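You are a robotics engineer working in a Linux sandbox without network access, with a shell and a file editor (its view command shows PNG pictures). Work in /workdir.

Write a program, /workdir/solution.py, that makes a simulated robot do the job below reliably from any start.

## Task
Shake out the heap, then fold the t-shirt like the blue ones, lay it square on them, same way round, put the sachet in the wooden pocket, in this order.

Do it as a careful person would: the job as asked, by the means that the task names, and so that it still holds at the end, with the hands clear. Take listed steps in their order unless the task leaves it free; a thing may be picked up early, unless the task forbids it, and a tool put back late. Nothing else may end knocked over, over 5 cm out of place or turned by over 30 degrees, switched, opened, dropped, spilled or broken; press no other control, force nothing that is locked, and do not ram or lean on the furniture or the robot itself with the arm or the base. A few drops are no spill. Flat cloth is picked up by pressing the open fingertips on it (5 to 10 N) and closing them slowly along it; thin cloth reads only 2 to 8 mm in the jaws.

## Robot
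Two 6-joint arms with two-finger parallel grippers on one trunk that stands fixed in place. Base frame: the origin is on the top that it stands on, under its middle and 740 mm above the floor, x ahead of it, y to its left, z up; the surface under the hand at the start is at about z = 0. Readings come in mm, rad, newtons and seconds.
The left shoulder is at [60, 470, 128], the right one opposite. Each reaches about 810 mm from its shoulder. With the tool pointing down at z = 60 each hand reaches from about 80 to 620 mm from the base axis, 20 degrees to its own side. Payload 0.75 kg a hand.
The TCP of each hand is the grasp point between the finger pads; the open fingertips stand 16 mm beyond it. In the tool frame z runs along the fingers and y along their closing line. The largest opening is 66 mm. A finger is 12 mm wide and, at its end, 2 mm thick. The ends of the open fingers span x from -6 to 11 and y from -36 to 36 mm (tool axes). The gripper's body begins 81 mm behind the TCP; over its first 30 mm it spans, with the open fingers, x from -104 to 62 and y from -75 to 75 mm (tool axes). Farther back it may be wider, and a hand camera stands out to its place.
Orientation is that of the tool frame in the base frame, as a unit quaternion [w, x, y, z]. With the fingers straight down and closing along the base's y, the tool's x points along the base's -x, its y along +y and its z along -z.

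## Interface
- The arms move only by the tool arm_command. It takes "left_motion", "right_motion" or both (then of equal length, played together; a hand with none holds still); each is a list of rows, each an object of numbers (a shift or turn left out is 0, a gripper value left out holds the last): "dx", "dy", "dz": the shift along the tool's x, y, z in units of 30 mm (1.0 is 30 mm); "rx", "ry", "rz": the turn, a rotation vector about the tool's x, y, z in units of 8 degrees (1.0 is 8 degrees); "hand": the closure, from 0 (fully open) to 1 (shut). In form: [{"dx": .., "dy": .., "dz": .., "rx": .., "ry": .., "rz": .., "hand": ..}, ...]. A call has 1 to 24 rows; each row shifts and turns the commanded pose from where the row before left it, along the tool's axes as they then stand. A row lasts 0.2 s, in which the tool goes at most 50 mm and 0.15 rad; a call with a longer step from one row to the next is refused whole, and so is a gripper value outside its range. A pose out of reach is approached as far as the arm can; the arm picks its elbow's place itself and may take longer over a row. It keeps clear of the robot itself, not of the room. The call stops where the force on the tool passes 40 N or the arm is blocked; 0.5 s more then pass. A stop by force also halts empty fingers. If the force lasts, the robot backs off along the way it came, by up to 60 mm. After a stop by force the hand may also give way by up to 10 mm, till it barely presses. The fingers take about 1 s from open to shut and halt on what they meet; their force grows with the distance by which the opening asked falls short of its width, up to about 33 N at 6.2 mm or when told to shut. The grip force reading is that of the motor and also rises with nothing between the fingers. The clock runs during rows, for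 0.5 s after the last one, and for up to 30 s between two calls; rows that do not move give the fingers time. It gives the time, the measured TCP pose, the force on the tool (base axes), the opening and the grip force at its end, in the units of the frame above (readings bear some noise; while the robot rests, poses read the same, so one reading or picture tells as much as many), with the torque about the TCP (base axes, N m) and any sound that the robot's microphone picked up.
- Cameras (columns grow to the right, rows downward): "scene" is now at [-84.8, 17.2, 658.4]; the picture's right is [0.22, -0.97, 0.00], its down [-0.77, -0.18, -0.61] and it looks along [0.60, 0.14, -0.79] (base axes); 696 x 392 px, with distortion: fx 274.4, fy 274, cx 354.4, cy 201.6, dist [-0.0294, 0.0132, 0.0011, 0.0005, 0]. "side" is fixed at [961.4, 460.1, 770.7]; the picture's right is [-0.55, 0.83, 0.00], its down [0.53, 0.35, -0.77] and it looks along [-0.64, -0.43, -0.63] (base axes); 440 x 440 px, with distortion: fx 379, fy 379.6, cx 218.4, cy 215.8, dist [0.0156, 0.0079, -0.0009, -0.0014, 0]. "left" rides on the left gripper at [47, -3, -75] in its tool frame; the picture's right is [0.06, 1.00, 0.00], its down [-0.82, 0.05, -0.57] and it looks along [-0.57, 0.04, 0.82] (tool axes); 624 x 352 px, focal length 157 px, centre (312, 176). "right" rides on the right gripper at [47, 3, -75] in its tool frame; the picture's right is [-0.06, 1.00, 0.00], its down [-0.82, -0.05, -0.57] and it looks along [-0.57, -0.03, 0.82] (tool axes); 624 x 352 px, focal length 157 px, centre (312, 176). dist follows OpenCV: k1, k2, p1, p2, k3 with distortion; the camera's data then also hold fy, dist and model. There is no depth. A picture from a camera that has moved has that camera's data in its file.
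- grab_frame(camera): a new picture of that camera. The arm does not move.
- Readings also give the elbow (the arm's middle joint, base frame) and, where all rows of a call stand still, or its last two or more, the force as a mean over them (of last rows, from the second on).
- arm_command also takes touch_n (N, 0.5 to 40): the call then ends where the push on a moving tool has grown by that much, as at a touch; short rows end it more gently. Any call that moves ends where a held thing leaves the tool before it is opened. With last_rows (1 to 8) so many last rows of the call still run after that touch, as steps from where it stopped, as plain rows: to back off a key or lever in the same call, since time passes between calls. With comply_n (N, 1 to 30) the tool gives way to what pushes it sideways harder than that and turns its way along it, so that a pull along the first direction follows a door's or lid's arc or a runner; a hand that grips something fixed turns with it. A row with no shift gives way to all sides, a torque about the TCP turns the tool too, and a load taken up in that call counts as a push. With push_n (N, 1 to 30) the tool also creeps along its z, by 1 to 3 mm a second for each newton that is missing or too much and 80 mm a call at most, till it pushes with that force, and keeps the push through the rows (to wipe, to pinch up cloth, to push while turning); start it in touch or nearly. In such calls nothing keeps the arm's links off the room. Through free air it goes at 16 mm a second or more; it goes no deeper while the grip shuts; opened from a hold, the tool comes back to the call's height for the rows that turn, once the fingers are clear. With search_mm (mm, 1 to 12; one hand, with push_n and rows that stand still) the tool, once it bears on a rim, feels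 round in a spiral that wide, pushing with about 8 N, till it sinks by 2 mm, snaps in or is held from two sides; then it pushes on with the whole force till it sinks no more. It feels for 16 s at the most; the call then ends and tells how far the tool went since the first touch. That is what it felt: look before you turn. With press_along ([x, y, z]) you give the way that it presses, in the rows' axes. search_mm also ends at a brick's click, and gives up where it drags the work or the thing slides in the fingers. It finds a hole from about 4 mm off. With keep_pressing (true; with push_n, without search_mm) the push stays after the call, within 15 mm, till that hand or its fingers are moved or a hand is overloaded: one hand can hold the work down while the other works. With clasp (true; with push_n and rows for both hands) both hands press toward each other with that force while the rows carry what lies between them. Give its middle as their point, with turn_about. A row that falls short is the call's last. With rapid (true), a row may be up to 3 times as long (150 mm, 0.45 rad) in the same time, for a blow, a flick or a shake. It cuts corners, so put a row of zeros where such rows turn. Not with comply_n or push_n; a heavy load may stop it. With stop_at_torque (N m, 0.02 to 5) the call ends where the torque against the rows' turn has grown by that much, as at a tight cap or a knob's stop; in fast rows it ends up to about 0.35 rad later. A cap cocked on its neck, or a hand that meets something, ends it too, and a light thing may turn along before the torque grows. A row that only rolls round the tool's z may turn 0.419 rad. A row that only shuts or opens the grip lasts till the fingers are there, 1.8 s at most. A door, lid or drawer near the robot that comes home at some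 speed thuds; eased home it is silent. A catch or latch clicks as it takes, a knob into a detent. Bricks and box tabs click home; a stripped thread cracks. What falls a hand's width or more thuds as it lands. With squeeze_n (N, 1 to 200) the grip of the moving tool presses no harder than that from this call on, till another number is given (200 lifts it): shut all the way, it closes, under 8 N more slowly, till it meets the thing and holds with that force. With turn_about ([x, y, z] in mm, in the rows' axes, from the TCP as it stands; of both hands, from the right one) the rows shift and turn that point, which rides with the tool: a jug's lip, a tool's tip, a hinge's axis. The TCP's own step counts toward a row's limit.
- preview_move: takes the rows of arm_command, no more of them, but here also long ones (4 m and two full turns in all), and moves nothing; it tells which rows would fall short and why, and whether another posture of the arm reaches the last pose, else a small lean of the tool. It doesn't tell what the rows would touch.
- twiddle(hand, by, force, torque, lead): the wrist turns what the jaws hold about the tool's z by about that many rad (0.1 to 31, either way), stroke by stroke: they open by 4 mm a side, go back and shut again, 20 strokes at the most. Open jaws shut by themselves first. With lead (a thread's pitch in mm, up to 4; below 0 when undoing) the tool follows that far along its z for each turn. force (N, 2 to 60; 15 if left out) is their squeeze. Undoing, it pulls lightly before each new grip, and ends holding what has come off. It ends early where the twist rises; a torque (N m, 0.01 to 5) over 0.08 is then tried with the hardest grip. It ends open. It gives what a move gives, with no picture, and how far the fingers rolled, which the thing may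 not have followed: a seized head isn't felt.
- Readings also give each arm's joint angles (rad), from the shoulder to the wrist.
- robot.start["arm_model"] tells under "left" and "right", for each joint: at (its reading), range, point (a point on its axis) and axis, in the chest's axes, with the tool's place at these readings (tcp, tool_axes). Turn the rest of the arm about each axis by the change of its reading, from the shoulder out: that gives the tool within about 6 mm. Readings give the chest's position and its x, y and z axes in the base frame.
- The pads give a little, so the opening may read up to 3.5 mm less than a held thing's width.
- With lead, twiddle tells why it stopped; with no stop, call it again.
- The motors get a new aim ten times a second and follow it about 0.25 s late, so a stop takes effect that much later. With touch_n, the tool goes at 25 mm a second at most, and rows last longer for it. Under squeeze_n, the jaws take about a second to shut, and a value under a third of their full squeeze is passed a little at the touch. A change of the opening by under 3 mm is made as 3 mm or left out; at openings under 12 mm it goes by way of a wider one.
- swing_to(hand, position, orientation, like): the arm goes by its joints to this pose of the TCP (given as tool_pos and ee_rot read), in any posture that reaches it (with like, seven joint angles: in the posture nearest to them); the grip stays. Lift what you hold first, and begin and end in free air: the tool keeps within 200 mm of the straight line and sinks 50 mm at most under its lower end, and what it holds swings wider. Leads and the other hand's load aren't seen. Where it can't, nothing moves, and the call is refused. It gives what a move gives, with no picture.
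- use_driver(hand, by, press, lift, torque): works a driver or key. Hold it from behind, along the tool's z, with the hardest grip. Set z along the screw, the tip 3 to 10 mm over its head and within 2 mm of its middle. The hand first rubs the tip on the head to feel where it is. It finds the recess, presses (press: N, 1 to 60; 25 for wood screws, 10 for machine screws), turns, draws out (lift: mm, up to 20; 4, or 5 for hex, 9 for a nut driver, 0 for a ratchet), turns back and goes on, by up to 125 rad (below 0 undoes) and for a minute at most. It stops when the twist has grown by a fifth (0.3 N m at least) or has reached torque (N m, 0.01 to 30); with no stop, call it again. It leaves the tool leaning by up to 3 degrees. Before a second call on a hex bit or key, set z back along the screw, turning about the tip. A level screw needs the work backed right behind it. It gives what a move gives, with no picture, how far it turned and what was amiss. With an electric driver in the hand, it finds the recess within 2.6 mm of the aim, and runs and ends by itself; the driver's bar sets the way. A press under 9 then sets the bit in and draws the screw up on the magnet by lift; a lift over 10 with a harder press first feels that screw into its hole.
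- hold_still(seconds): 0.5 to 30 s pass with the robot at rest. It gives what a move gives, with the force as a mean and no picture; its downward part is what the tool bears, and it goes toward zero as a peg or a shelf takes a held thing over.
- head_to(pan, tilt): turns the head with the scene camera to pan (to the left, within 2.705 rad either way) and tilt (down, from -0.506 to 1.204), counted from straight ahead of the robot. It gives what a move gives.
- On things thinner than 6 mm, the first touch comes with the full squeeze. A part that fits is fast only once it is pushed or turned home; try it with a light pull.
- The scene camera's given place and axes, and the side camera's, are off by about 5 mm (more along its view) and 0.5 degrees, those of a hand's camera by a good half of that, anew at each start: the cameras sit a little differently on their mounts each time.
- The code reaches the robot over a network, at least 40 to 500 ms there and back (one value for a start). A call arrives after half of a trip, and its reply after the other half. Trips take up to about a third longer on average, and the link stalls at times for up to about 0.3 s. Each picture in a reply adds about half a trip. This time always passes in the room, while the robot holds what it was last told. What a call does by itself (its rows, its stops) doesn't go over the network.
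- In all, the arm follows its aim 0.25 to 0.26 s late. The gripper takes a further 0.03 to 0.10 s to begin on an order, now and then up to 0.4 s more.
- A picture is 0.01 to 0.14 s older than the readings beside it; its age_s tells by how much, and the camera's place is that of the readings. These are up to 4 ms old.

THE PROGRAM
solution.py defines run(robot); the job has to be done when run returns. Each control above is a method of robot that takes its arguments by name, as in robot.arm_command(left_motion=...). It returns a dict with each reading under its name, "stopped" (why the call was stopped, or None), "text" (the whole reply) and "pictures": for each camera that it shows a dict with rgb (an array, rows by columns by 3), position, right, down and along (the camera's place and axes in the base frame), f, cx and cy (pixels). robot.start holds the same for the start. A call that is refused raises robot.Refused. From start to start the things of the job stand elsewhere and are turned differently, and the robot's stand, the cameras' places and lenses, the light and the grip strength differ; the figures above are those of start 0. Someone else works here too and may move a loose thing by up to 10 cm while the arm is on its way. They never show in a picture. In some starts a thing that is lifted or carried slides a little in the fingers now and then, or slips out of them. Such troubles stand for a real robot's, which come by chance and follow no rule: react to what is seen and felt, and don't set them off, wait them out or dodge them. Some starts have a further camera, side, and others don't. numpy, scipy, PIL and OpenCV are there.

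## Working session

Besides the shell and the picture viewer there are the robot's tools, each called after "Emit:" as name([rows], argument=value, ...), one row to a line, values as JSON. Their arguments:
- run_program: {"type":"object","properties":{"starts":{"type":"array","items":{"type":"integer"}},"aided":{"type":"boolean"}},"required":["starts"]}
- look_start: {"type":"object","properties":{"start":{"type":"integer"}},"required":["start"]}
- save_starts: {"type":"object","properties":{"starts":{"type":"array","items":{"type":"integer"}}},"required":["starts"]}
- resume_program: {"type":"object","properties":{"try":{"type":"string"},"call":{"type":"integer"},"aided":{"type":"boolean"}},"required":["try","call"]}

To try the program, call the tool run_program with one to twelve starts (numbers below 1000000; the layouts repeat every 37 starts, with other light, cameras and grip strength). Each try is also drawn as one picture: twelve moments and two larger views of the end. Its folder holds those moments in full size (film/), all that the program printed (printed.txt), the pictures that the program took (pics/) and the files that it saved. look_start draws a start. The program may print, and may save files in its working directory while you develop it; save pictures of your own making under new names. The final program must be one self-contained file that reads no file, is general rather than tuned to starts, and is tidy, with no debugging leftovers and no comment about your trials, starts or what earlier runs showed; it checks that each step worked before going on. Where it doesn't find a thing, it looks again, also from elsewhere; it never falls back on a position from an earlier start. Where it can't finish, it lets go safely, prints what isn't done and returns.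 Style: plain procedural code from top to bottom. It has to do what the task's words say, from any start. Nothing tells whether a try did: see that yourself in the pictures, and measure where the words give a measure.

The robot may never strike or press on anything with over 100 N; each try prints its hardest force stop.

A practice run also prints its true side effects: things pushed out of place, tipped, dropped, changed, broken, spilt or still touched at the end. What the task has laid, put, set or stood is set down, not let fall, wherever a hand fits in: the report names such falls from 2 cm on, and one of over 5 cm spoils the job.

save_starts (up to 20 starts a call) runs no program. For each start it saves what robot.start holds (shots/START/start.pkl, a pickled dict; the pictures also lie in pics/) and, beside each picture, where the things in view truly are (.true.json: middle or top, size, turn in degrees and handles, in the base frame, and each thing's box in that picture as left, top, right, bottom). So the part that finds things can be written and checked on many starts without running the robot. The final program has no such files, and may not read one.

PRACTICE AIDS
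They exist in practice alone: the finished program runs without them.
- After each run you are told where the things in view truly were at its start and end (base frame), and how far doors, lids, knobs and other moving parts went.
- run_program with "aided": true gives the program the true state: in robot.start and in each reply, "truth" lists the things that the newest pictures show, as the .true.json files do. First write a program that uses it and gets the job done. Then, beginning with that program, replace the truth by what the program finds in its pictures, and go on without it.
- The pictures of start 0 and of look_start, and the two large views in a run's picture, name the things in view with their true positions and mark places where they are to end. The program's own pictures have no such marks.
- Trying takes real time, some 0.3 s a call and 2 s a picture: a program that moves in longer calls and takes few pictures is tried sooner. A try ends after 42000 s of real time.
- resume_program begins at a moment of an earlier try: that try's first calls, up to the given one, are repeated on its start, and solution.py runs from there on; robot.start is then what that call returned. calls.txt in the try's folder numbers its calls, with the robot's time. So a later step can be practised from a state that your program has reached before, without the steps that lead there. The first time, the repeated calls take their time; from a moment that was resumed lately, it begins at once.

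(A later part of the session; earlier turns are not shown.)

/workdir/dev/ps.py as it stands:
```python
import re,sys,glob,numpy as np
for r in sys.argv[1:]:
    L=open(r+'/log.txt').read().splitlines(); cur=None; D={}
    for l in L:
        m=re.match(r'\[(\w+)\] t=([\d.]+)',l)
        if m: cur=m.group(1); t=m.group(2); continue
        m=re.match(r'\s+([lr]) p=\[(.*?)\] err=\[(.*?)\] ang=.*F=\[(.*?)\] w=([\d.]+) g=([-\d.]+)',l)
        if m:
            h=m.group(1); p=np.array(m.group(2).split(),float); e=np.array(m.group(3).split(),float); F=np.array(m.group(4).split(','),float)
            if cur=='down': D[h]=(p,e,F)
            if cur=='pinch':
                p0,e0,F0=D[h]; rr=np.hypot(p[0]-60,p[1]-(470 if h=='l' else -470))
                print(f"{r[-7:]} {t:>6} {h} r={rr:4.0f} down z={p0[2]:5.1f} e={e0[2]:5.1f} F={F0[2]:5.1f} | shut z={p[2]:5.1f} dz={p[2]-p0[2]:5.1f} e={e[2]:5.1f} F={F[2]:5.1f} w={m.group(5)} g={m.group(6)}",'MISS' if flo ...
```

View /workdir/view/m.png

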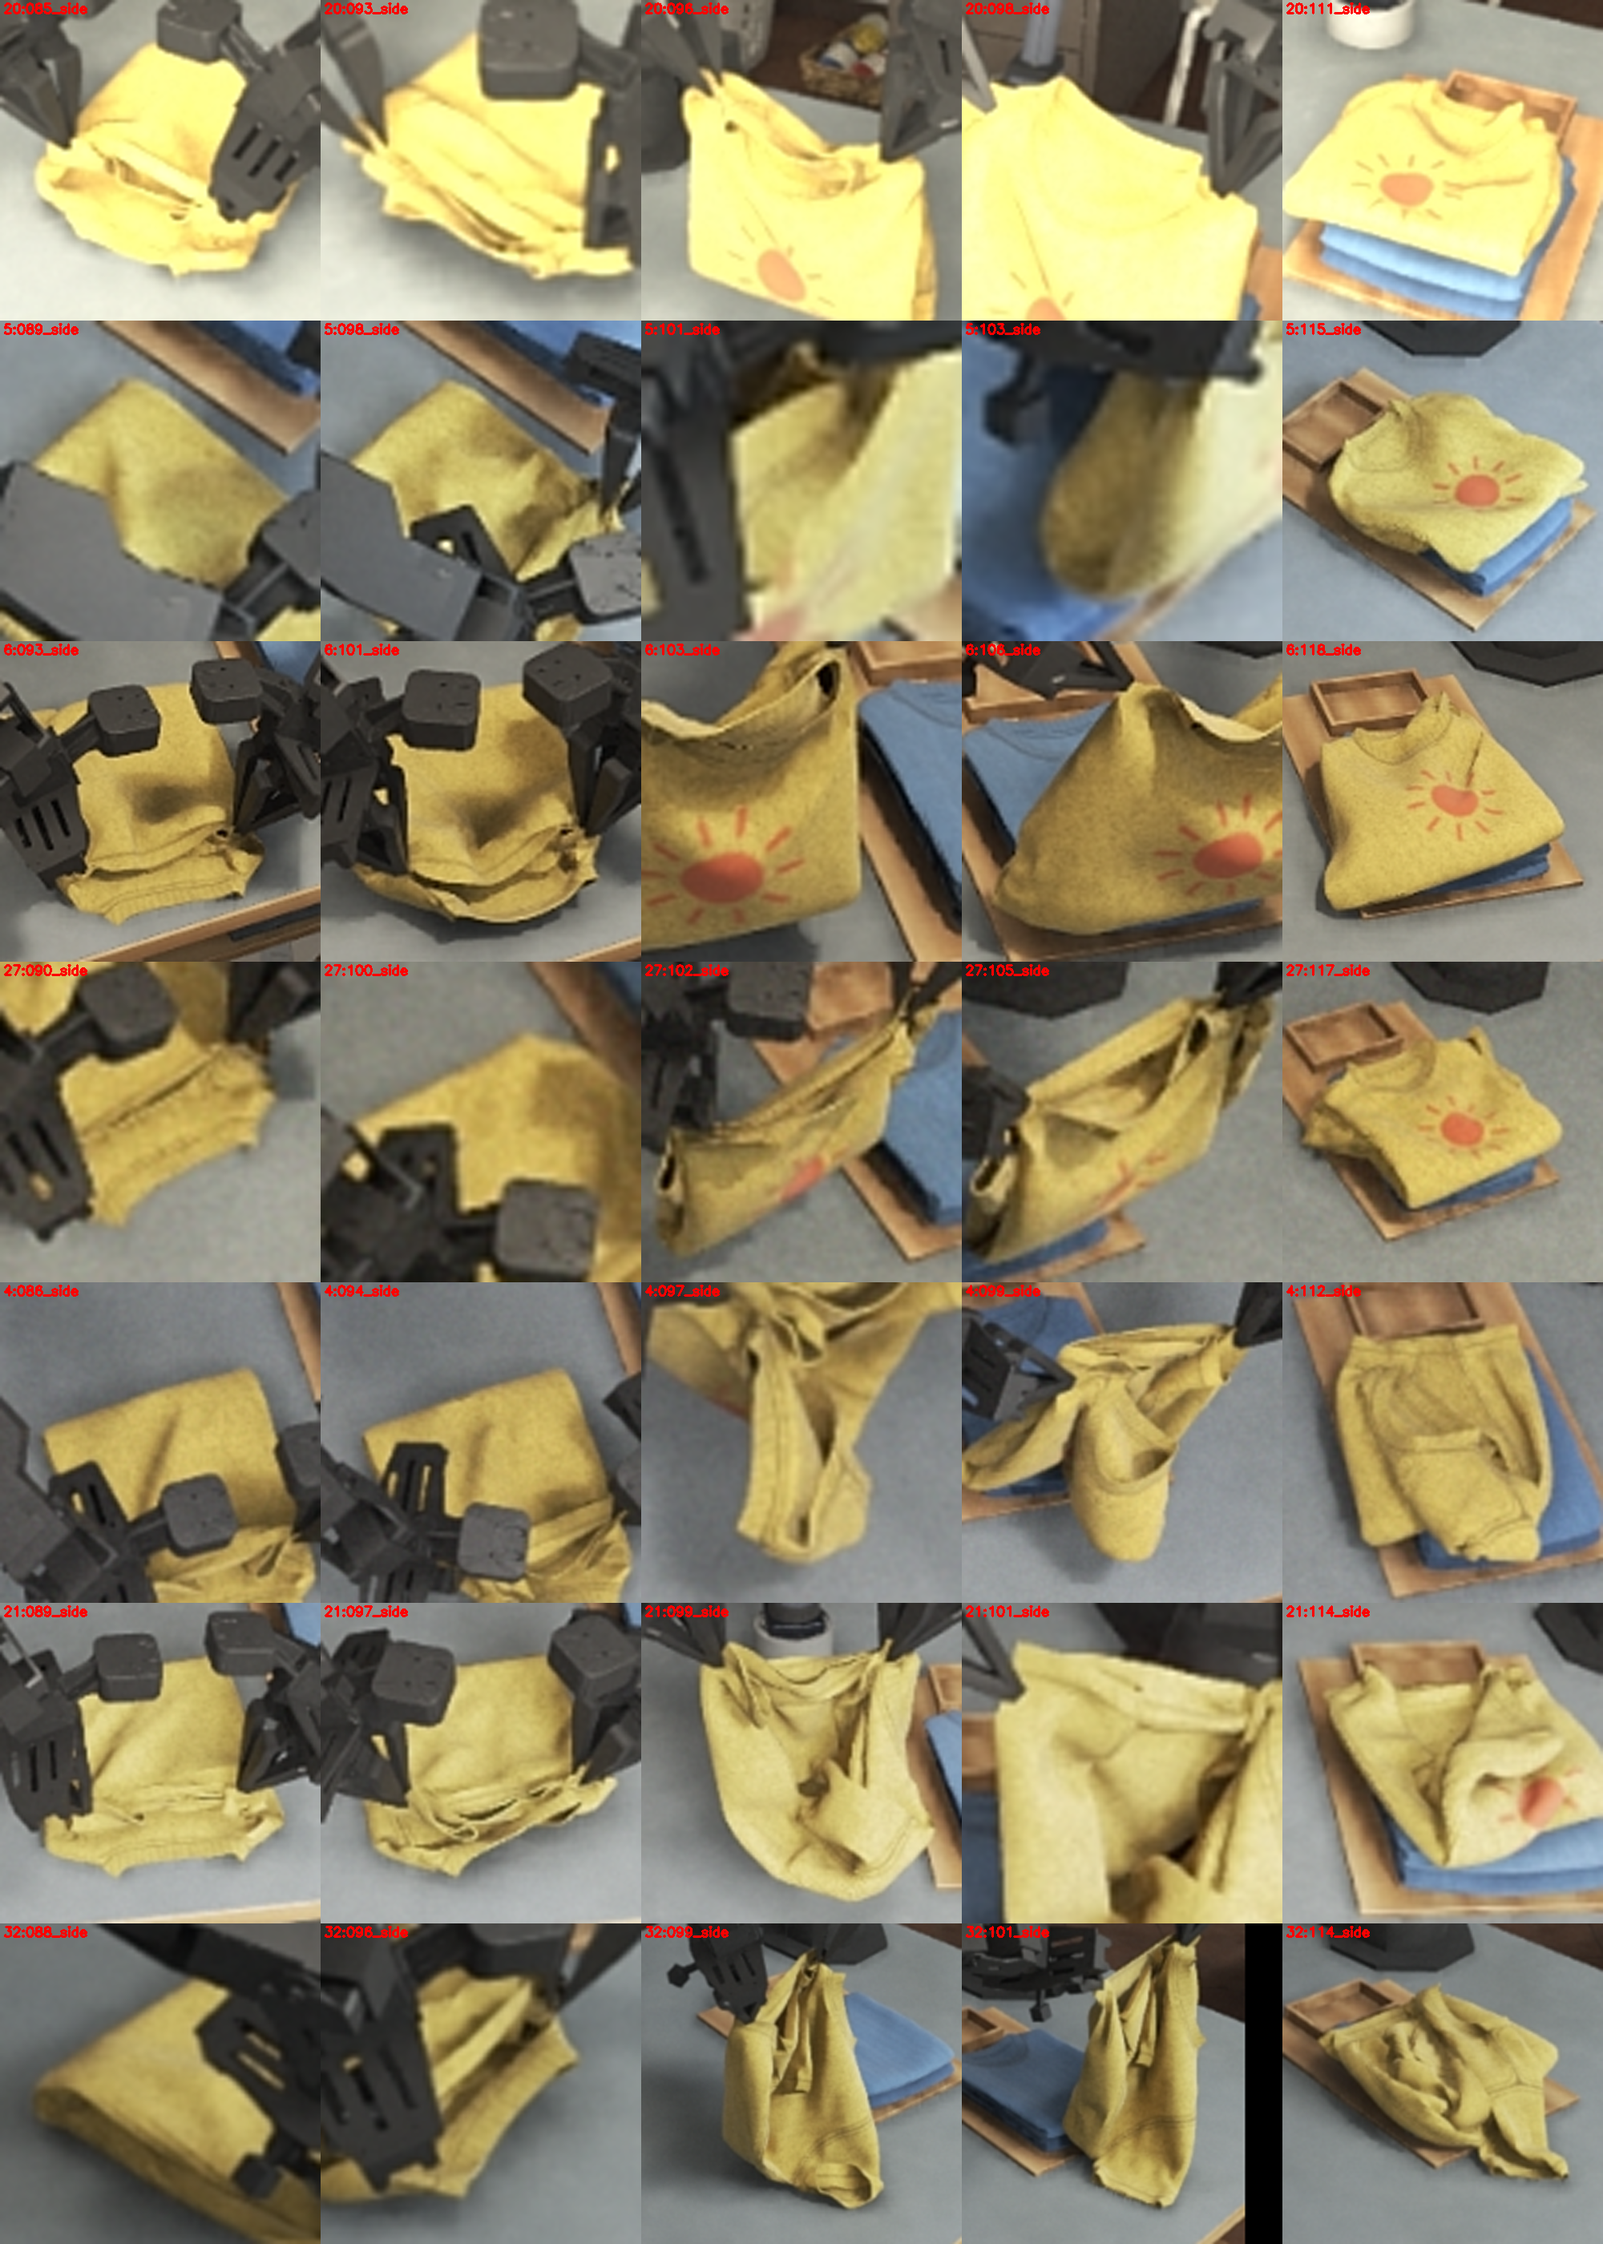

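```bash
cd /workdir; python3 dev/ps.py runs/014* | cut -c1-150; sed -n 12,40p runs/014_start17/log.txt | cut -c1-200
```

```text
start17   15.0 l r= 407 down z= 18.4 e= 14.9 F= 12.7 | shut z= 18.6 dz=  0.2 e= 15.1 F= 14.9 w=4.0 g=24.0 
start17   15.0 r r= 501 down z= 21.1 e= 18.2 F= 21.7 | shut z= 21.3 dz=  0.2 e= 15.9 F= 12.4 w=2.2 g=23.9 
start17   40.2 l r= 540 down z= 15.5 e= 10.8 F=  6.6 | shut z= 15.4 dz= -0.1 e= 15.6 F= 13.8 w=2.2 g=23.7 
start17   40.2 r r= 515 down z= 16.0 e= 10.9 F= 13.1 | shut z= 15.0 dz= -1.0 e=  9.9 F= 10.1 w=0.0 g=19.0 MISS
start17   48.2 r r= 521 down z= 16.4 e=  7.5 F=  6.8 | shut z= 14.9 dz= -1.5 e= 10.5 F= 10.4 w=0.0 g=18.1 MISS
start17   55.8 r r= 525 down z= 16.8 e=  7.9 F=  6.2 | shut z= 14.6 dz= -2.2 e= 11.0 F= 11.4 w=0.0 g=18.2 MISS
start17   70.1 l r= 533 down z= 15.2 e= 10.4 F= 13.5 | shut z= 15.3 dz=  0.1 e= 10.5 F= 10.9 w=2.2 g=24.2 
start17   70.1 r r= 528 down z= 15.7 e= 11.0 F=  9.7 | shut z= 14.5 dz= -1.2 e= 10.3 F=  8.3 w=0.0 g=18.5 MISS
start17   78.1 r r= 524 down z= 15.9 e= 12.0 F= 14.6 | shut z= 14.6 dz= -1.3 e= 10.7 F= 10.1 w=0.0 g=18.4 MISS
start17   86.1 r r= 524 down z= 16.1 e= 13.2 F= 15.1 | shut z= 14.7 dz= -1.4 e= 11.8 F= 11.0 w=0.0 g=17.3 MISS
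start17  100.1 l r= 537 down z= 15.0 e= 13.3 F= 14.8 | shut z= 15.4 dz=  0.4 e= 13.7 F= 12.6 w=2.2 g=24.0 
start17  100.1 r r= 529 down z= 15.9 e=  9.4 F= 12.8 | shut z= 14.3 dz= -1.6 e=  7.8 F=  8.6 w=0.0 g=19.3 MISS
start17  108.1 r r= 524 down z= 16.0 e= 10.9 F= 12.4 | shut z= 14.5 dz= -1.5 e=  9.4 F=  9.7 w=0.0 g=19.0 MISS
start17  116.1 r r= 521 down z= 16.2 e= 11.2 F= 13.4 | shut z= 14.6 dz= -1.6 e=  9.6 F=  9.7 w=0.0 g=19.2 MISS
start20   13.1 l r= 424 down z= 19.5 e= 15.1 F= 11.7 | shut z= 19.1 dz= -0.4 e= 14.7 F= 12.3 w=2.9 g=32.9 
start20   13.1 r r= 704 down z= 14.6 e= 18.6 F=  8.0 | shut z= 15.6 dz=  1.0 e= 23.4 F= 10.2 w=1.9 g=33.4 
start20   34.6 l r= 553 down z= 21.4 e= 19.2 F= 17.3 | shut z= 21.3 dz= -0.1 e= 19.1 F= 14.0 w=2.1 g=33.5 
start20   34.6 r r= 497 down z= 16.8 e= 14.0 F= 16.0 | shut z= 17.5 dz=  0.7 e= 14.7 F= 12.1 w=1.9 g=32.7 
start20   55.2 l r= 379 down z= 17.8 e= 11.8 F= 22.2 | shut z= 17.7 dz= -0.1 e=  9.6 F=  9.9 w=1.3 g=32.6 
start20   55.2 r r= 301 down z= 16.5 e= 10.3 F= 22.0 | shut z= 16.4 dz= -0.1 e=  8.6 F= 12.7 w=2.3 g=33.0 
start20   77.0 l r= 453 down z= 17.9 e= 13.4 F= 18.4 | shut z= 18.6 dz=  0.7 e= 13.9 F= 11.2 w=2.5 g=25.4 
start20   77.0 r r= 433 down z= 16.7 e= 12.1 F= 17.5 | shut z= 16.5 dz= -0.2 e= 11.9 F= 11.1 w=2.1 g=33.2 
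start20  116.3 l r= 438 down z= 18.6 e= 13.4 F= 23.0 | shut z= 18.7 dz=  0.1 e= 10.5 F=  8.5 w=2.7 g=33.3 
start20  116.3 r r= 351 down z= 18.6 e= 13.0 F= 24.5 | shut z= 19.2 dz=  0.6 e= 10.7 F= 10.7 w=2.3 g=33.4 
start20  127.5 l r= 618 down z= 25.5 e= 18.4 F= 13.6 | shut z= 25.8 dz=  0.3 e= 18.7 F= 12.7 w=4.2 g=33.2 
start20  127.5 r r= 565 down z= 20.5 e= 18.5 F= 16.8 | shut z= 18.9 dz= -1.6 e= 16.9 F= 11.4 w=5.2 g=32.8 
start21   13.4 l r= 397 down z= 21.5 e= 18.2 F= 15.2 | shut z= 20.9 dz= -0.6 e= 17.6 F= 14.4 w=3.2 g=23.9 
start21   13.4 r r= 539 down z= 19.7 e= 17.5 F=  9.8 | shut z= 19.9 dz=  0.2 e= 18.0 F= 11.5 w=3.0 g=23.7 
start21   36.6 l r= 543 down z= 20.3 e= 18.1 F= 17.2 | shut z= 20.4 dz=  0.1 e= 18.2 F= 14.7 w=1.9 g=24.3 
start21   36.6 r r= 498 down z= 19.2 e=  4.5 F=  0.9 | shut z= 18.3 dz= -0.9 e= 14.2 F= 12.9 w=2.4 g=23.9 
start21   58.9 l r= 396 down z= 18.7 e= 15.0 F= 19.9 | shut z= 19.0 dz=  0.3 e= 14.3 F= 13.5 w=2.4 g=24.6 
start21   58.9 r r= 314 down z= 17.4 e=  9.8 F= 21.2 | shut z= 17.6 dz=  0.2 e=  8.7 F= 10.9 w=2.4 g=24.1 
start21   88.0 l r= 458 down z= 17.9 e= 15.0 F= 19.0 | shut z= 18.3 dz=  0.4 e= 14.8 F= 12.1 w=1.9 g=24.0 
start21   88.0 r r= 399 down z= 16.7 e= 11.6 F= 19.6 | shut z= 16.9 dz=  0.2 e= 10.9 F= 11.7 w=3.0 g=6.2 
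start21  130.0 l r= 460 down z= 22.5 e=  0.0 F=  1.1 | shut z= 22.3 dz= -0.2 e=  9.7 F=  6.9 w=2.7 g=24.3 
start21  130.0 r r= 359 down z= 21.8 e=  0.0 F=  5.9 | shut z= 23.4 dz=  1.6 e=  5.6 F=  4.5 w=3.5 g=23.8 
start21  142.8 l r= 628 down z= 24.8 e= 17.0 F= 10.7 | shut z= 27.4 dz=  2.6 e= 19.6 F= 12.7 w=6.2 g=24.5 
start21  142.8 r r= 577 down z= 20.7 e=  5.5 F=  4.3 | shut z= 21.2 dz=  0.5 e= 14.8 F= 12.4 w=3.0 g=24.1 
start27   13.3 l r= 455 down z= 20.0 e= 14.8 F= 11.3 | shut z= 19.9 dz= -0.1 e= 14.7 F= 15.1 w=3.0 g=32.4 
start27   13.3 r r= 714 down z= 20.9 e= 12.0 F=  8.8 | shut z= 21.1 dz=  0.2 e= 14.5 F= 11.7 w=2.2 g=33.1 
start27   37.2 l r= 536 down z= 17.9 e= 12.3 F= 11.5 | shut z= 18.5 dz=  0.6 e= 12.9 F= 11.5 w=2.2 g=33.4 
start27   37.2 r r= 493 down z= 17.9 e=  9.6 F= 18.3 | shut z= 18.0 dz=  0.1 e=  9.5 F= 14.0 w=1.5 g=32.7 
start27   58.9 l r= 382 down z= 16.0 e=  9.0 F= 20.1 | shut z= 16.6 dz=  0.6 e=  8.6 F= 11.1 w=2.2 g=32.6 
start27   58.9 r r= 290 down z= 17.3 e=  4.3 F= 14.0 | shut z= 17.4 dz=  0.1 e=  4.4 F= 16.8 w=0.0 g=26.1 MISS
start27   65.2 r r= 295 down z= 17.0 e=  4.6 F= 14.2 | shut z= 17.6 dz=  0.6 e=  5.2 F= 18.2 w=1.9 g=33.1 
start27   79.0 l r= 455 down z= 19.3 e= 16.3 F=  2.6 | shut z= 16.8 dz= -2.5 e= 22.7 F= 13.4 w=2.2 g=33.0 
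start27   79.0 r r= 442 down z= 16.9 e=  8.0 F= 17.5 | shut z= 17.1 dz=  0.2 e=  8.2 F= 11.2 w=2.1 g=32.8 
start27  122.3 l r= 441 down z= 20.0 e= 17.3 F=  4.6 | shut z= 18.7 dz= -1.3 e= 22.4 F=  9.5 w=1.9 g=33.2 
start27  122.3 r r= 359 down z= 21.0 e=  7.3 F= 22.5 | shut z= 20.9 dz= -0.1 e=  5.0 F=  5.8 w=2.2 g=33.2 
start27  139.1 l r= 594 down z= 21.6 e=  6.6 F=  1.1 | shut z= 21.5 dz= -0.1 e= 19.2 F=  7.7 w=4.3 g=32.4 
start27  139.1 r r= 594 down z= 23.0 e=  8.0 F=  9.8 | shut z= 21.5 dz= -1.5 e=  6.8 F= 10.2 w=5.0 g=4.5 
start32   12.0 l r= 483 down z= 17.1 e= 12.9 F=  9.1 | shut z= 17.9 dz=  0.8 e= 14.9 F= 12.2 w=3.1 g=23.8 
start32   12.0 r r= 580 down z= 24.4 e= 21.9 F= 15.8 | shut z= 23.9 dz= -0.5 e= 21.4 F= 13.6 w=2.5 g=24.0 
start32   34.0 l r= 536 down z= 14.3 e=  8.9 F=  8.9 | shut z= 14.5 dz=  0.2 e= 10.7 F= 10.3 w=1.9 g=24.1 
start32   34.0 r r= 508 down z= 22.2 e= 18.4 F= 19.0 | shut z= 23.3 dz=  1.1 e= 18.8 F= 15.8 w=1.9 g=23.4 
start32   53.5 l r= 395 down z= 14.3 e=  8.0 F= 12.6 | shut z= 14.3 dz=  0.0 e=  8.0 F=  9.3 w=2.5 g=23.9 
start32   53.5 r r= 299 down z= 18.3 e= 11.0 F= 25.0 | shut z= 18.9 dz=  0.6 e=  9.3 F= 13.0 w=2.2 g=23.9 
start32   73.4 l r= 469 down z= 15.1 e=  9.2 F= 14.9 | shut z= 14.7 dz= -0.4 e=  8.8 F=  4.8 w=2.2 g=23.8 
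start32   73.4 r r= 458 down z= 20.1 e= 16.8 F= 19.9 | shut z= 20.9 dz=  0.8 e= 16.5 F= 15.3 w=3.4 g=23.6 
start32  121.5 l r= 462 down z= 18.4 e=  0.0 F=  1.6 | shut z= 17.2 dz= -1.2 e=  8.7 F=  4.4 w=1.9 g=24.0 
start32  121.5 r r= 352 down z= 23.0 e=  0.0 F=  5.2 | shut z= 24.0 dz=  1.0 e=  5.6 F=  3.9 w=1.9 g=24.2 
start32  132.7 l r= 628 down z= 16.3 e=  6.5 F=  2.5 | shut z= 14.2 dz= -2.1 e= 17.1 F= 12.5 w=2.8 g=23.6 
start32  132.7 r r= 583 down z= 29.3 e= 15.1 F= 13.7 | shut z= 27.5 dz= -1.8 e= 13.3 F= 12.6 w=1.9 g=24.1 
_start4   12.6 l r= 410 down z= 21.2 e= 17.9 F= 15.1 | shut z= 21.2 dz=  0.0 e= 17.9 F= 15.6 w=3.0 g=31.9 
_start4   12.6 r r= 537 down z= 21.8 e= 14.6 F=  9.6 | shut z= 22.2 dz=  0.4 e= 15.6 F= 10.0 w=2.3 g=32.6 
_start4   35.1 l r= 549 down z= 17.5 e= 15.7 F= 16.2 | shut z= 18.3 dz=  0.8 e= 16.5 F= 13.2 w=1.9 g=32.2 
_start4   35.1 r r= 493 down z= 18.4 e=  9.2 F=  8.0 | shut z= 18.6 dz=  0.2 e= 12.0 F= 13.0 w=1.9 g=32.4 
_start4   55.1 l r= 391 down z= 17.7 e= 13.3 F= 23.0 | shut z= 18.5 dz=  0.8 e= 11.6 F= 11.1 w=2.3 g=32.5 
_start4   55.1 r r= 301 down z= 17.3 e=  9.7 F= 12.0 | shut z= 18.0 dz=  0.7 e= 10.4 F= 17.3 w=2.3 g=31.7 
_start4   80.1 l r= 482 down z= 18.4 e= 15.8 F= 17.4 | shut z= 17.6 dz= -0.8 e= 15.0 F= 11.1 w=3.4 g=13.4 
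_start4   80.1 r r= 472 down z= 17.8 e= 13.4 F= 17.0 | shut z= 18.8 dz=  1.0 e= 14.4 F= 12.7 w=2.3 g=32.4 
_start4  126.2 l r= 461 down z= 24.4 e= 18.9 F= 22.2 | shut z= 23.8 dz= -0.6 e= 15.7 F= 11.6 w=2.7 g=31.8 
_start4  126.2 r r= 372 down z= 23.3 e= 11.2 F= 28.6 | shut z= 23.0 dz= -0.3 e=  7.9 F= 10.5 w=4.2 g=32.3 
_start4  137.4 l r= 630 down z= 21.3 e= 13.8 F=  6.0 | shut z= 22.5 dz=  1.2 e= 21.7 F= 13.2 w=3.0 g=31.6 
_start4  137.4 r r= 584 down z= 21.7 e=  6.6 F= 10.8 | shut z= 22.8 dz=  1.1 e=  7.7 F=  8.0 w=4.9 g=19.6 
_start5   13.2 l r= 485 down z= 20.4 e= 17.8 F= 13.3 | shut z= 20.4 dz=  0.0 e= 17.8 F= 13.8 w=3.1 g=30.6 
_start5   13.2 r r= 664 down z= 21.9 e=  9.7 F= 11.6 | shut z= 21.8 dz= -0.1 e=  9.6 F= 11.0 w=2.3 g=31.0 
_start5   37.1 l r= 546 down z= 16.1 e= 14.9 F= 17.5 | shut z= 16.8 dz=  0.7 e= 15.6 F= 12.6 w=2.3 g=30.7 
_start5   37.1 r r= 488 down z= 16.5 e=  6.6 F= 17.5 | shut z= 16.0 dz= -0.5 e=  6.1 F= 13.7 w=1.8 g=31.1 
_start5   57.6 l r= 395 down z= 16.2 e= 11.2 F= 20.1 | shut z= 16.8 dz=  0.6 e= 10.7 F= 11.9 w=2.0 g=31.4 
_start5   57.6 r r= 309 down z= 15.1 e= -0.1 F=  8.6 | shut z= 15.3 dz=  0.2 e=  1.3 F= 11.9 w=1.8 g=31.2 
_start5   84.1 l r= 484 down z= 17.6 e=  8.1 F=  2.7 | shut z= 16.3 dz= -1.3 e= 16.1 F= 14.0 w=2.3 g=9.7 
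_start5   84.1 r r= 414 down z= 15.7 e=  5.6 F= 17.6 | shut z= 16.2 dz=  0.5 e=  6.1 F= 11.8 w=2.2 g=30.9 
_start5  126.9 l r= 462 down z= 21.8 e= 16.5 F= 28.0 | shut z= 21.2 dz= -0.6 e= 12.1 F=  9.8 w=2.9 g=31.6 
_start5  126.9 r r= 365 down z= 20.1 e=  2.4 F= 28.3 | shut z= 19.3 dz= -0.8 e= -1.4 F=  8.9 w=3.2 g=31.0 
_start5  139.9 l r= 620 down z= 19.5 e= 14.6 F=  8.7 | shut z= 19.0 dz= -0.5 e= 16.3 F= 10.1 w=6.2 g=7.4 
_start5  139.9 r r= 579 down z= 20.3 e=  5.1 F=  9.6 | shut z= 16.5 dz= -3.8 e=  2.0 F=  9.3 w=2.0 g=30.5 
_start6   13.7 l r= 376 down z= 19.5 e= 14.3 F= 30.1 | shut z= 18.5 dz= -1.0 e= 10.2 F= 10.8 w=2.1 g=32.9 
_start6   13.7 r r= 518 down z= 18.1 e= 15.7 F= 10.3 | shut z= 17.8 dz= -0.3 e= 15.4 F= 10.1 w=2.4 g=33.3 
_start6   37.9 l r= 578 down z= 24.3 e= 15.9 F= 15.8 | shut z= 23.8 dz= -0.5 e= 15.4 F= 12.6 w=1.8 g=32.9 
_start6   37.9 r r= 492 down z= 20.3 e= 12.2 F= 13.0 | shut z= 20.2 dz= -0.1 e= 12.1 F= 12.3 w=2.1 g=32.7 
_start6   59.4 l r= 394 down z= 19.3 e= 14.5 F= 23.2 | shut z= 19.7 dz=  0.4 e= 12.2 F= 13.8 w=2.1 g=33.2 
_start6   59.4 r r= 294 down z= 16.2 e=  8.7 F= 19.5 | shut z= 16.5 dz=  0.3 e=  8.5 F= 14.2 w=2.1 g=33.5 
_start6   86.4 l r= 458 down z= 18.8 e= 15.5 F= 17.8 | shut z= 19.9 dz=  1.1 e= 16.6 F= 13.5 w=1.8 g=32.8 
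_start6   86.4 r r= 417 down z= 17.9 e= 12.2 F= 17.1 | shut z= 19.0 dz=  1.1 e= 13.3 F= 14.8 w=2.1 g=33.5 
_start6  126.6 l r= 426 down z= 22.0 e= 17.5 F= 32.5 | shut z= 20.5 dz= -1.5 e= 12.5 F= 11.1 w=1.8 g=33.1 
_start6  126.6 r r= 334 down z= 17.8 e= 10.0 F= 21.6 | shut z= 15.3 dz= -2.5 e=  5.8 F=  3.3 w=0.0 g=25.9 MISS
_start6  134.0 r r= 337 down z= 18.4 e= 11.6 F= 23.6 | shut z= 15.2 dz= -3.2 e=  5.8 F=  5.9 w=1.5 g=33.4 
_start6  146.5 l r= 632 down z= 27.5 e= 12.9 F= 12.5 | shut z= 24.2 dz= -3.3 e=  9.6 F=  8.8 w=2.7 g=33.1 
_start6  146.5 r r= 528 down z= 23.4 e=  7.4 F=  5.5 | shut z= 21.2 dz= -2.2 e= 11.6 F= 11.1 w=1.8 g=33.1 
    r p=[345.1 -58.4  21.3] err=[ 2.4  5.1 15.9] ang=[ 1.8 -1.  -0.1] F=[-1.9, -1.9, 12.4] w=2.2 g=23.9
   half 185 pull -2.1
   half 203 pull 7.4
state {'frame': [483.16, -33.26, -174.72], 'width': 316.16, 'length': 311.57, 'cover': 0.77, 'area': 104052.0, 'hem': 1.78, 'span': [-225.02, 210.89]}
   truth {'centre': [286.0, -49.0, 10.0], 'corners': [[150.0, 155.0, 9.0], [172.0, -271.0, 14.0], [496.0, -191.0, 2.0], [468.0, 120.0, 11.0]], 'top_z': 43.0, 'own_corners': [[496.0, -191.0, 2.0], [468
place [120. -55.] clear 44
   match left [0. 0.] miss 75 of 2113
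   side, edge [3.0, -5.0]
   match right [  0. -12.] miss 35 of 2095
   side, edge [3.0, 6.0]
   lag {'left': array([ 2.4, -1.8,  5.5]), 'right': array([-0.2,  1.3,  5.4])}
[down] t=37.5 stop=None
    l p=[464.8 111.   15.5] err=[ 3.8 -3.1 10.8] ang=[-0.7 -0.6 -0.1] F=[1.6, -0.9, 6.6] w=26.6 g=0.1
    r p=[ 495.5 -188.3   16. ] err=[ 1.2  2.3 10.9] ang=[ 0.8 -0.3 -0. ] F=[-1.6, -0.7, 13.1] w=25.7 g=0.1
[pinch] t=40.2 stop=None
    l p=[461.  109.   15.4] err=[ 9.4 -4.4 15.6] ang=[-1.6 -1.3  0.5] F=[8.8, -5.1, 13.8] w=2.2 g=23.7
    r p=[ 491.4 -189.2   15. ] err=[6.5 2.1 9.9] ang=[ 1.3 -1.  -0.5] F=[7.3, 2.3, 10.1] w=0.0 g=19.0
   MISSED ['right']
   match right [  8. -12.] miss 32 of 2268
   side, edge [4.0, 4.0]
   lag {'right': array([-4.8,  0.7,  1.6])}
[down] t=45.1 stop=None
    r p=[ 501.1 -189.2   16.4] err=[-2.9  2.1  7.5] ang=[0.5 0.2 0.1] F=[-5.0, -2.7, 6.8] w=32.2 g=0.0
[pinch] t=48.2 stop=None
    r p=[ 499.2 -190.    14.9] err=[ 6.7  2.1 10.5] ang=[ 1.3 -1.2 -0.6] F=[7.8, 2.3, 10.4] w=0.0 g=18.1
   MISSED ['right']
   match right [ 12. -12.] miss 35 of 2397
   side, edge [4.0, 6.0]
   lag {'right': array([-3.8, -0.3,  1.5])}
```

```bash
cd /workdir; wc -l dev/*.py; cat dev/mk.sh; cat dev/lib.py
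```

```text
   251 dev/base2.py
   116 dev/base3.py
   117 dev/base4.py
    12 dev/cm.py
    26 dev/col.py
    14 dev/crop.py
    22 dev/dry.py
    10 dev/dry2.py
    23 dev/dry3.py
    25 dev/dry4.py
    32 dev/dry5.py
    21 dev/e1.py
    46 dev/e2.py
    97 dev/e3.py
    34 dev/eb.py
    34 dev/fake.py
    12 dev/fin.py
    31 dev/job3.py
    33 dev/job4.py
    10 dev/job_s.py
     4 dev/layouts.py
   124 dev/lib.py
    10 dev/mont.py
    15 dev/overview.py
    28 dev/pin.py
    13 dev/ps.py
    26 dev/run007.py
     4 dev/runner.py
    13 dev/t1.py
    15 dev/t2.py
    15 dev/t3.py
    14 dev/t4.py
    15 dev/t5.py
    16 dev/t6.py
    24 dev/t7.py
   189 dev/task.py
   284 dev/task2.py
   210 dev/task3.py
   219 dev/task4.py
    24 dev/tv.py
   173 dev/vision.py
   135 dev/vision2.py
    12 dev/zoom.py
  2548 total
#!/bin/bash
cat /workdir/dev/lib.py "$@" > /workdir/solution.py; python3 -m py_compile /workdir/solution.py && date
import numpy as np, cv2, time
from scipy.spatial.transform import Rotation as Rot
HANDS=('left','right')
S={'cmd':{}, 'grip':{'left':0.,'right':0.}, 'r':None, 'n':0,'squeeze':200,'told':{'left':200,'right':200}}
def log(*a):
    with open('log.txt','a') as f: print(*a,file=f)
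def A(*a): return np.array(a,float)
def unit(v): v=np.asarray(v,float); return v/max(np.linalg.norm(v),1e-9)
def rot(q): return Rot.from_quat([q[1],q[2],q[3],q[0]]).as_matrix()
def quat(R): q=Rot.from_matrix(R).as_quat(); return [float(q[3]),float(q[0]),float(q[1]),float(q[2])]
def rv(R): return Rot.from_matrix(R).as_rotvec()
def ex(v): return Rot.from_rotvec(v).as_matrix()
def pose(h): r=S['r']; return np.array(r[h+'_tool_pos'],float), rot(r[h+'_ee_rot'])
def shoulder(h): return A(60,470 if h=='left' else -470,128)
def frame(z,y):
    z=unit(z); y=unit(np.asarray(y,float)-z*np.dot(y,z)); return np.column_stack([np.cross(y,z),y,z])
def ori(yaw,tilt=0.):
    """heading yaw (deg) of the hand; tilt (deg) from straight down toward that heading"""
    a,t=np.radians(yaw),np.radians(tilt)
    return frame(A(np.cos(a)*np.sin(t),np.sin(a)*np.sin(t),-np.cos(t)),A(-np.sin(a),np.cos(a),0))
def radial(h,p): d=np.asarray(p)[:2]-shoulder(h)[:2]; return np.degrees(np.arctan2(d[1],d[0]))
def ik(h,p,R):
    w=np.asarray(p)-200*R[:,2]-shoulder(h)
    az=np.arctan2(w[1],w[0]); rr=np.hypot(w[0],w[1]); d=np.hypot(rr,w[2])
    c=(d*d-305.9**2-300**2)/(2*305.9*300)
    if abs(c)>1: return None
    e=np.arccos(c); a=np.arctan2(rr,w[2])-np.arctan2(300*np.sin(e),305.9+300*np.cos(e))
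    f=a+e; u=A(np.cos(az),np.sin(az),0); side=A(-np.sin(az),np.cos(az),0)
    fz=u*np.sin(f)+A(0,0,np.cos(f)); fx=np.cross(side,fz)
    M=np.column_stack([fx,side,fz]).T@R
    q5=np.arccos(np.clip(M[2,2],-1,1)); q4=np.arctan2(M[1,2],M[0,2]); q6=np.arctan2(M[2,1],-M[2,0])
    return A(az,a-0.197,e+0.197,q4,q5,q6)
def ok(h,p,R):
    q=ik(h,p,R)
    return q is not None and -1.7<q[1]<1.17 and 0.72<q[2]<2.9 and abs(q[3])<2.8 and 0.15<q[4]<2.12 and abs(q[5])<2.95
def begin(robot):
    S['robot']=robot; S['r']=robot.start
    for h in HANDS: S['cmd'][h]=pose(h); S['grip'][h]=0. if robot.start[h+'_gripper_width']>60 else (1. if robot.start[h+'_gripper_width']<15 else 1-robot.start[h+'_gripper_width']/66)
def truth(name='yellow t-shirt'):
    for t in S['r'].get('truth',[]) or []:
        if t['name']==name: return t
def show(tag,hands=HANDS):
    r=S['r']; s=f"[{tag}] t={r['time_s']} stop={r['stopped']}"
    for h in hands:
        p,R=pose(h); c,C=S['cmd'][h]
        s+=f"\n    {h[0]} p={np.round(p,1)} err={np.round(p-c,1)} ang={np.round(np.degrees(rv(R@C.T)),1)} F={r[h+'_force']} w={r[h+'_gripper_width']} g={r[h+'_grip_force']}"
    log(s)
def play(paths,**opt):
    n=max(len(v) for v in paths.values())
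    for i0 in range(0,n,24):
        rows={}
        for h,path in paths.items():
            path=path+[path[-1]]*(n-len(path))
            p0,R0=S['cmd'][h]; out=[]
            for p,R,g in path[i0:i0+24]:
                d=R0.T@(p-p0)/30; w=np.degrees(rv(R0.T@R))/8
                out.append(dict(dx=float(d[0]),dy=float(d[1]),dz=float(d[2]),rx=float(w[0]),ry=float(w[1]),rz=float(w[2]),hand=float(g)))
                p0,R0=np.array(p,float),R
            rows[h+'_motion']=out; S['cmd'][h]=(p0,R0); S['grip'][h]=g
        fast=any(np.linalg.norm([r['dx'],r['dy'],r['dz']])*30>49.5 or np.radians(np.linalg.norm([r['rx'],r['ry'],r['rz']])*8)>0.148 for v in rows.values() for r in v)
        more={'rapid':True} if fast else {}
        if any(S['told'][h]!=S['squeeze'] for h in paths): more['squeeze_n']=S['squeeze']; S['told'].update({h:S['squeeze'] for h in paths})
        S['r']=S['robot'].arm_command(**rows,**opt,**more)
        short=[l for l in S['r']['text'].splitlines() if 'out of reach' in l]
        if S['r']['stopped'] or short:
            log('   STOPPED',S['r']['stopped'],short)
            for h in paths: S['cmd'][h]=pose(h)
            return False
    return True
def turn_between(h,a,b):
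    """rotation vector from pose a to pose b, the long way round where the short one passes the wrist's stop"""
    w=rv(a[1].T@b[1]); qa,qb=ik(h,*a[:2]),ik(h,*b[:2])
    if qa is not None and qb is not None and abs(w[2])>1 and abs(qb[5]-qa[5]-w[2])>4: w=w*(1-2*np.pi/np.linalg.norm(w))
    return w
def seg(h,a,b,n):
    w=turn_between(h,a,b)
    return [(a[0]+(b[0]-a[0])*k/n,a[1]@ex(w*k/n),b[2]) for k in range(1,n+1)]
def route(ways,step=45.,turn=0.14):
    """ways: hand -> list of (p,R,grip) (None keeps); both lists equally long"""
    cur={h:(*S['cmd'][h],S['grip'][h]) for h in ways}; paths={h:[] for h in ways}
    for i in range(len(next(iter(ways.values())))):
        nxt={}; pace=999.
        for h in ways:
            w=list(ways[h][i])+[None]*4
            pace=min(pace,w[3] or step)
            nxt[h]=tuple(c if x is None else (np.array(x,float) if k<2 else x) for k,(c,x) in enumerate(zip(cur[h],w)))
            if not ok(h,*nxt[h][:2]): log('   unreachable?',h,np.round(nxt[h][0]),ik(h,*nxt[h][:2]))
        n=max(1,*[int(np.ceil(max(np.linalg.norm(nxt[h][0]-cur[h][0])/pace,np.linalg.norm(turn_between(h,cur[h],nxt[h]))/(turn*max(1,pace/50))))) for h in ways])
        for h in ways: paths[h]+=seg(h,cur[h],nxt[h],n)
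        cur=nxt
    return paths
def go(step=45.,turn=0.14,opt={},**ways):
    return play(route({h:(w if isinstance(w,list) else [w]) for h,w in ways.items()},step,turn),**opt)
def grip(g,hands,n=1,**opt):
    paths={}
    for h in hands:
        g0=S['grip'][h]; paths[h]=[(*S['cmd'][h],g0+(g-g0)*k/n) for k in range(1,n+1)]
    return play(paths,**opt)
def snap(*cams):
    out=[]
    for c in cams:
        r=S['robot'].grab_frame(camera=c); out.append(r['pictures'][c])
        if 'truth' in r: S['r']['truth']=r['truth']
    return out[0] if len(out)==1 else out
def head(pan,tilt): S['r']=S['robot'].head_to(pan=pan,tilt=tilt)
def project(cam,P):
    P=np.asarray(P,float)-cam['position']
    x,y,z=P@cam['right'],P@cam['down'],P@cam['along']; x,y=x/z,y/z
    k1,k2,p1,p2,k3=cam.get('dist',[0]*5); r2=x*x+y*y; g=1+r2*(k1+r2*(k2+r2*k3))
    return np.stack([cam['cx']+cam['f']*(x*g+2*p1*x*y+p2*(r2+2*x*x)),cam['cy']+cam.get('fy',cam['f'])*(y*g+p1*(r2+2*y*y)+2*p2*x*y)],-1)
def rays(cam,uv):
    K=A([cam['f'],0,cam['cx']],[0,cam.get('fy',cam['f']),cam['cy']],[0,0,1])
    n=cv2.undistortPoints(np.asarray(uv,float).reshape(-1,1,2),K,np.array(cam.get('dist',[0.]*5),float)).reshape(-1,2)
    return n[:,:1]*cam['right']+n[:,1:]*cam['down']+cam['along']
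def onplane(cam,uv,z=0.):
    d=rays(cam,uv); return cam['position']+d*((z-cam['position'][2])/d[:,2:])
def top(cam,z=0.,x=(-100,700),y=(-550,550),mm=2.):
    X,Y=np.meshgrid(np.arange(x[1],x[0],-mm),np.arange(y[1],y[0],-mm),indexing='ij')
    uv=project(cam,np.stack([X,Y,np.full_like(X,z)],-1)).astype(np.float32)
    return cv2.remap(cam['rgb'],uv[...,0],uv[...,1],cv2.INTER_CUBIC)

def tcp(tip,R): return np.asarray(tip,float)-16*R[:,2]
def tip(h): p,R=pose(h); return p+16*R[:,2]
def at(xy,z,R,g=None,pace=None): return (tcp(A(xy[0],xy[1],z),R),R,g,pace)
```

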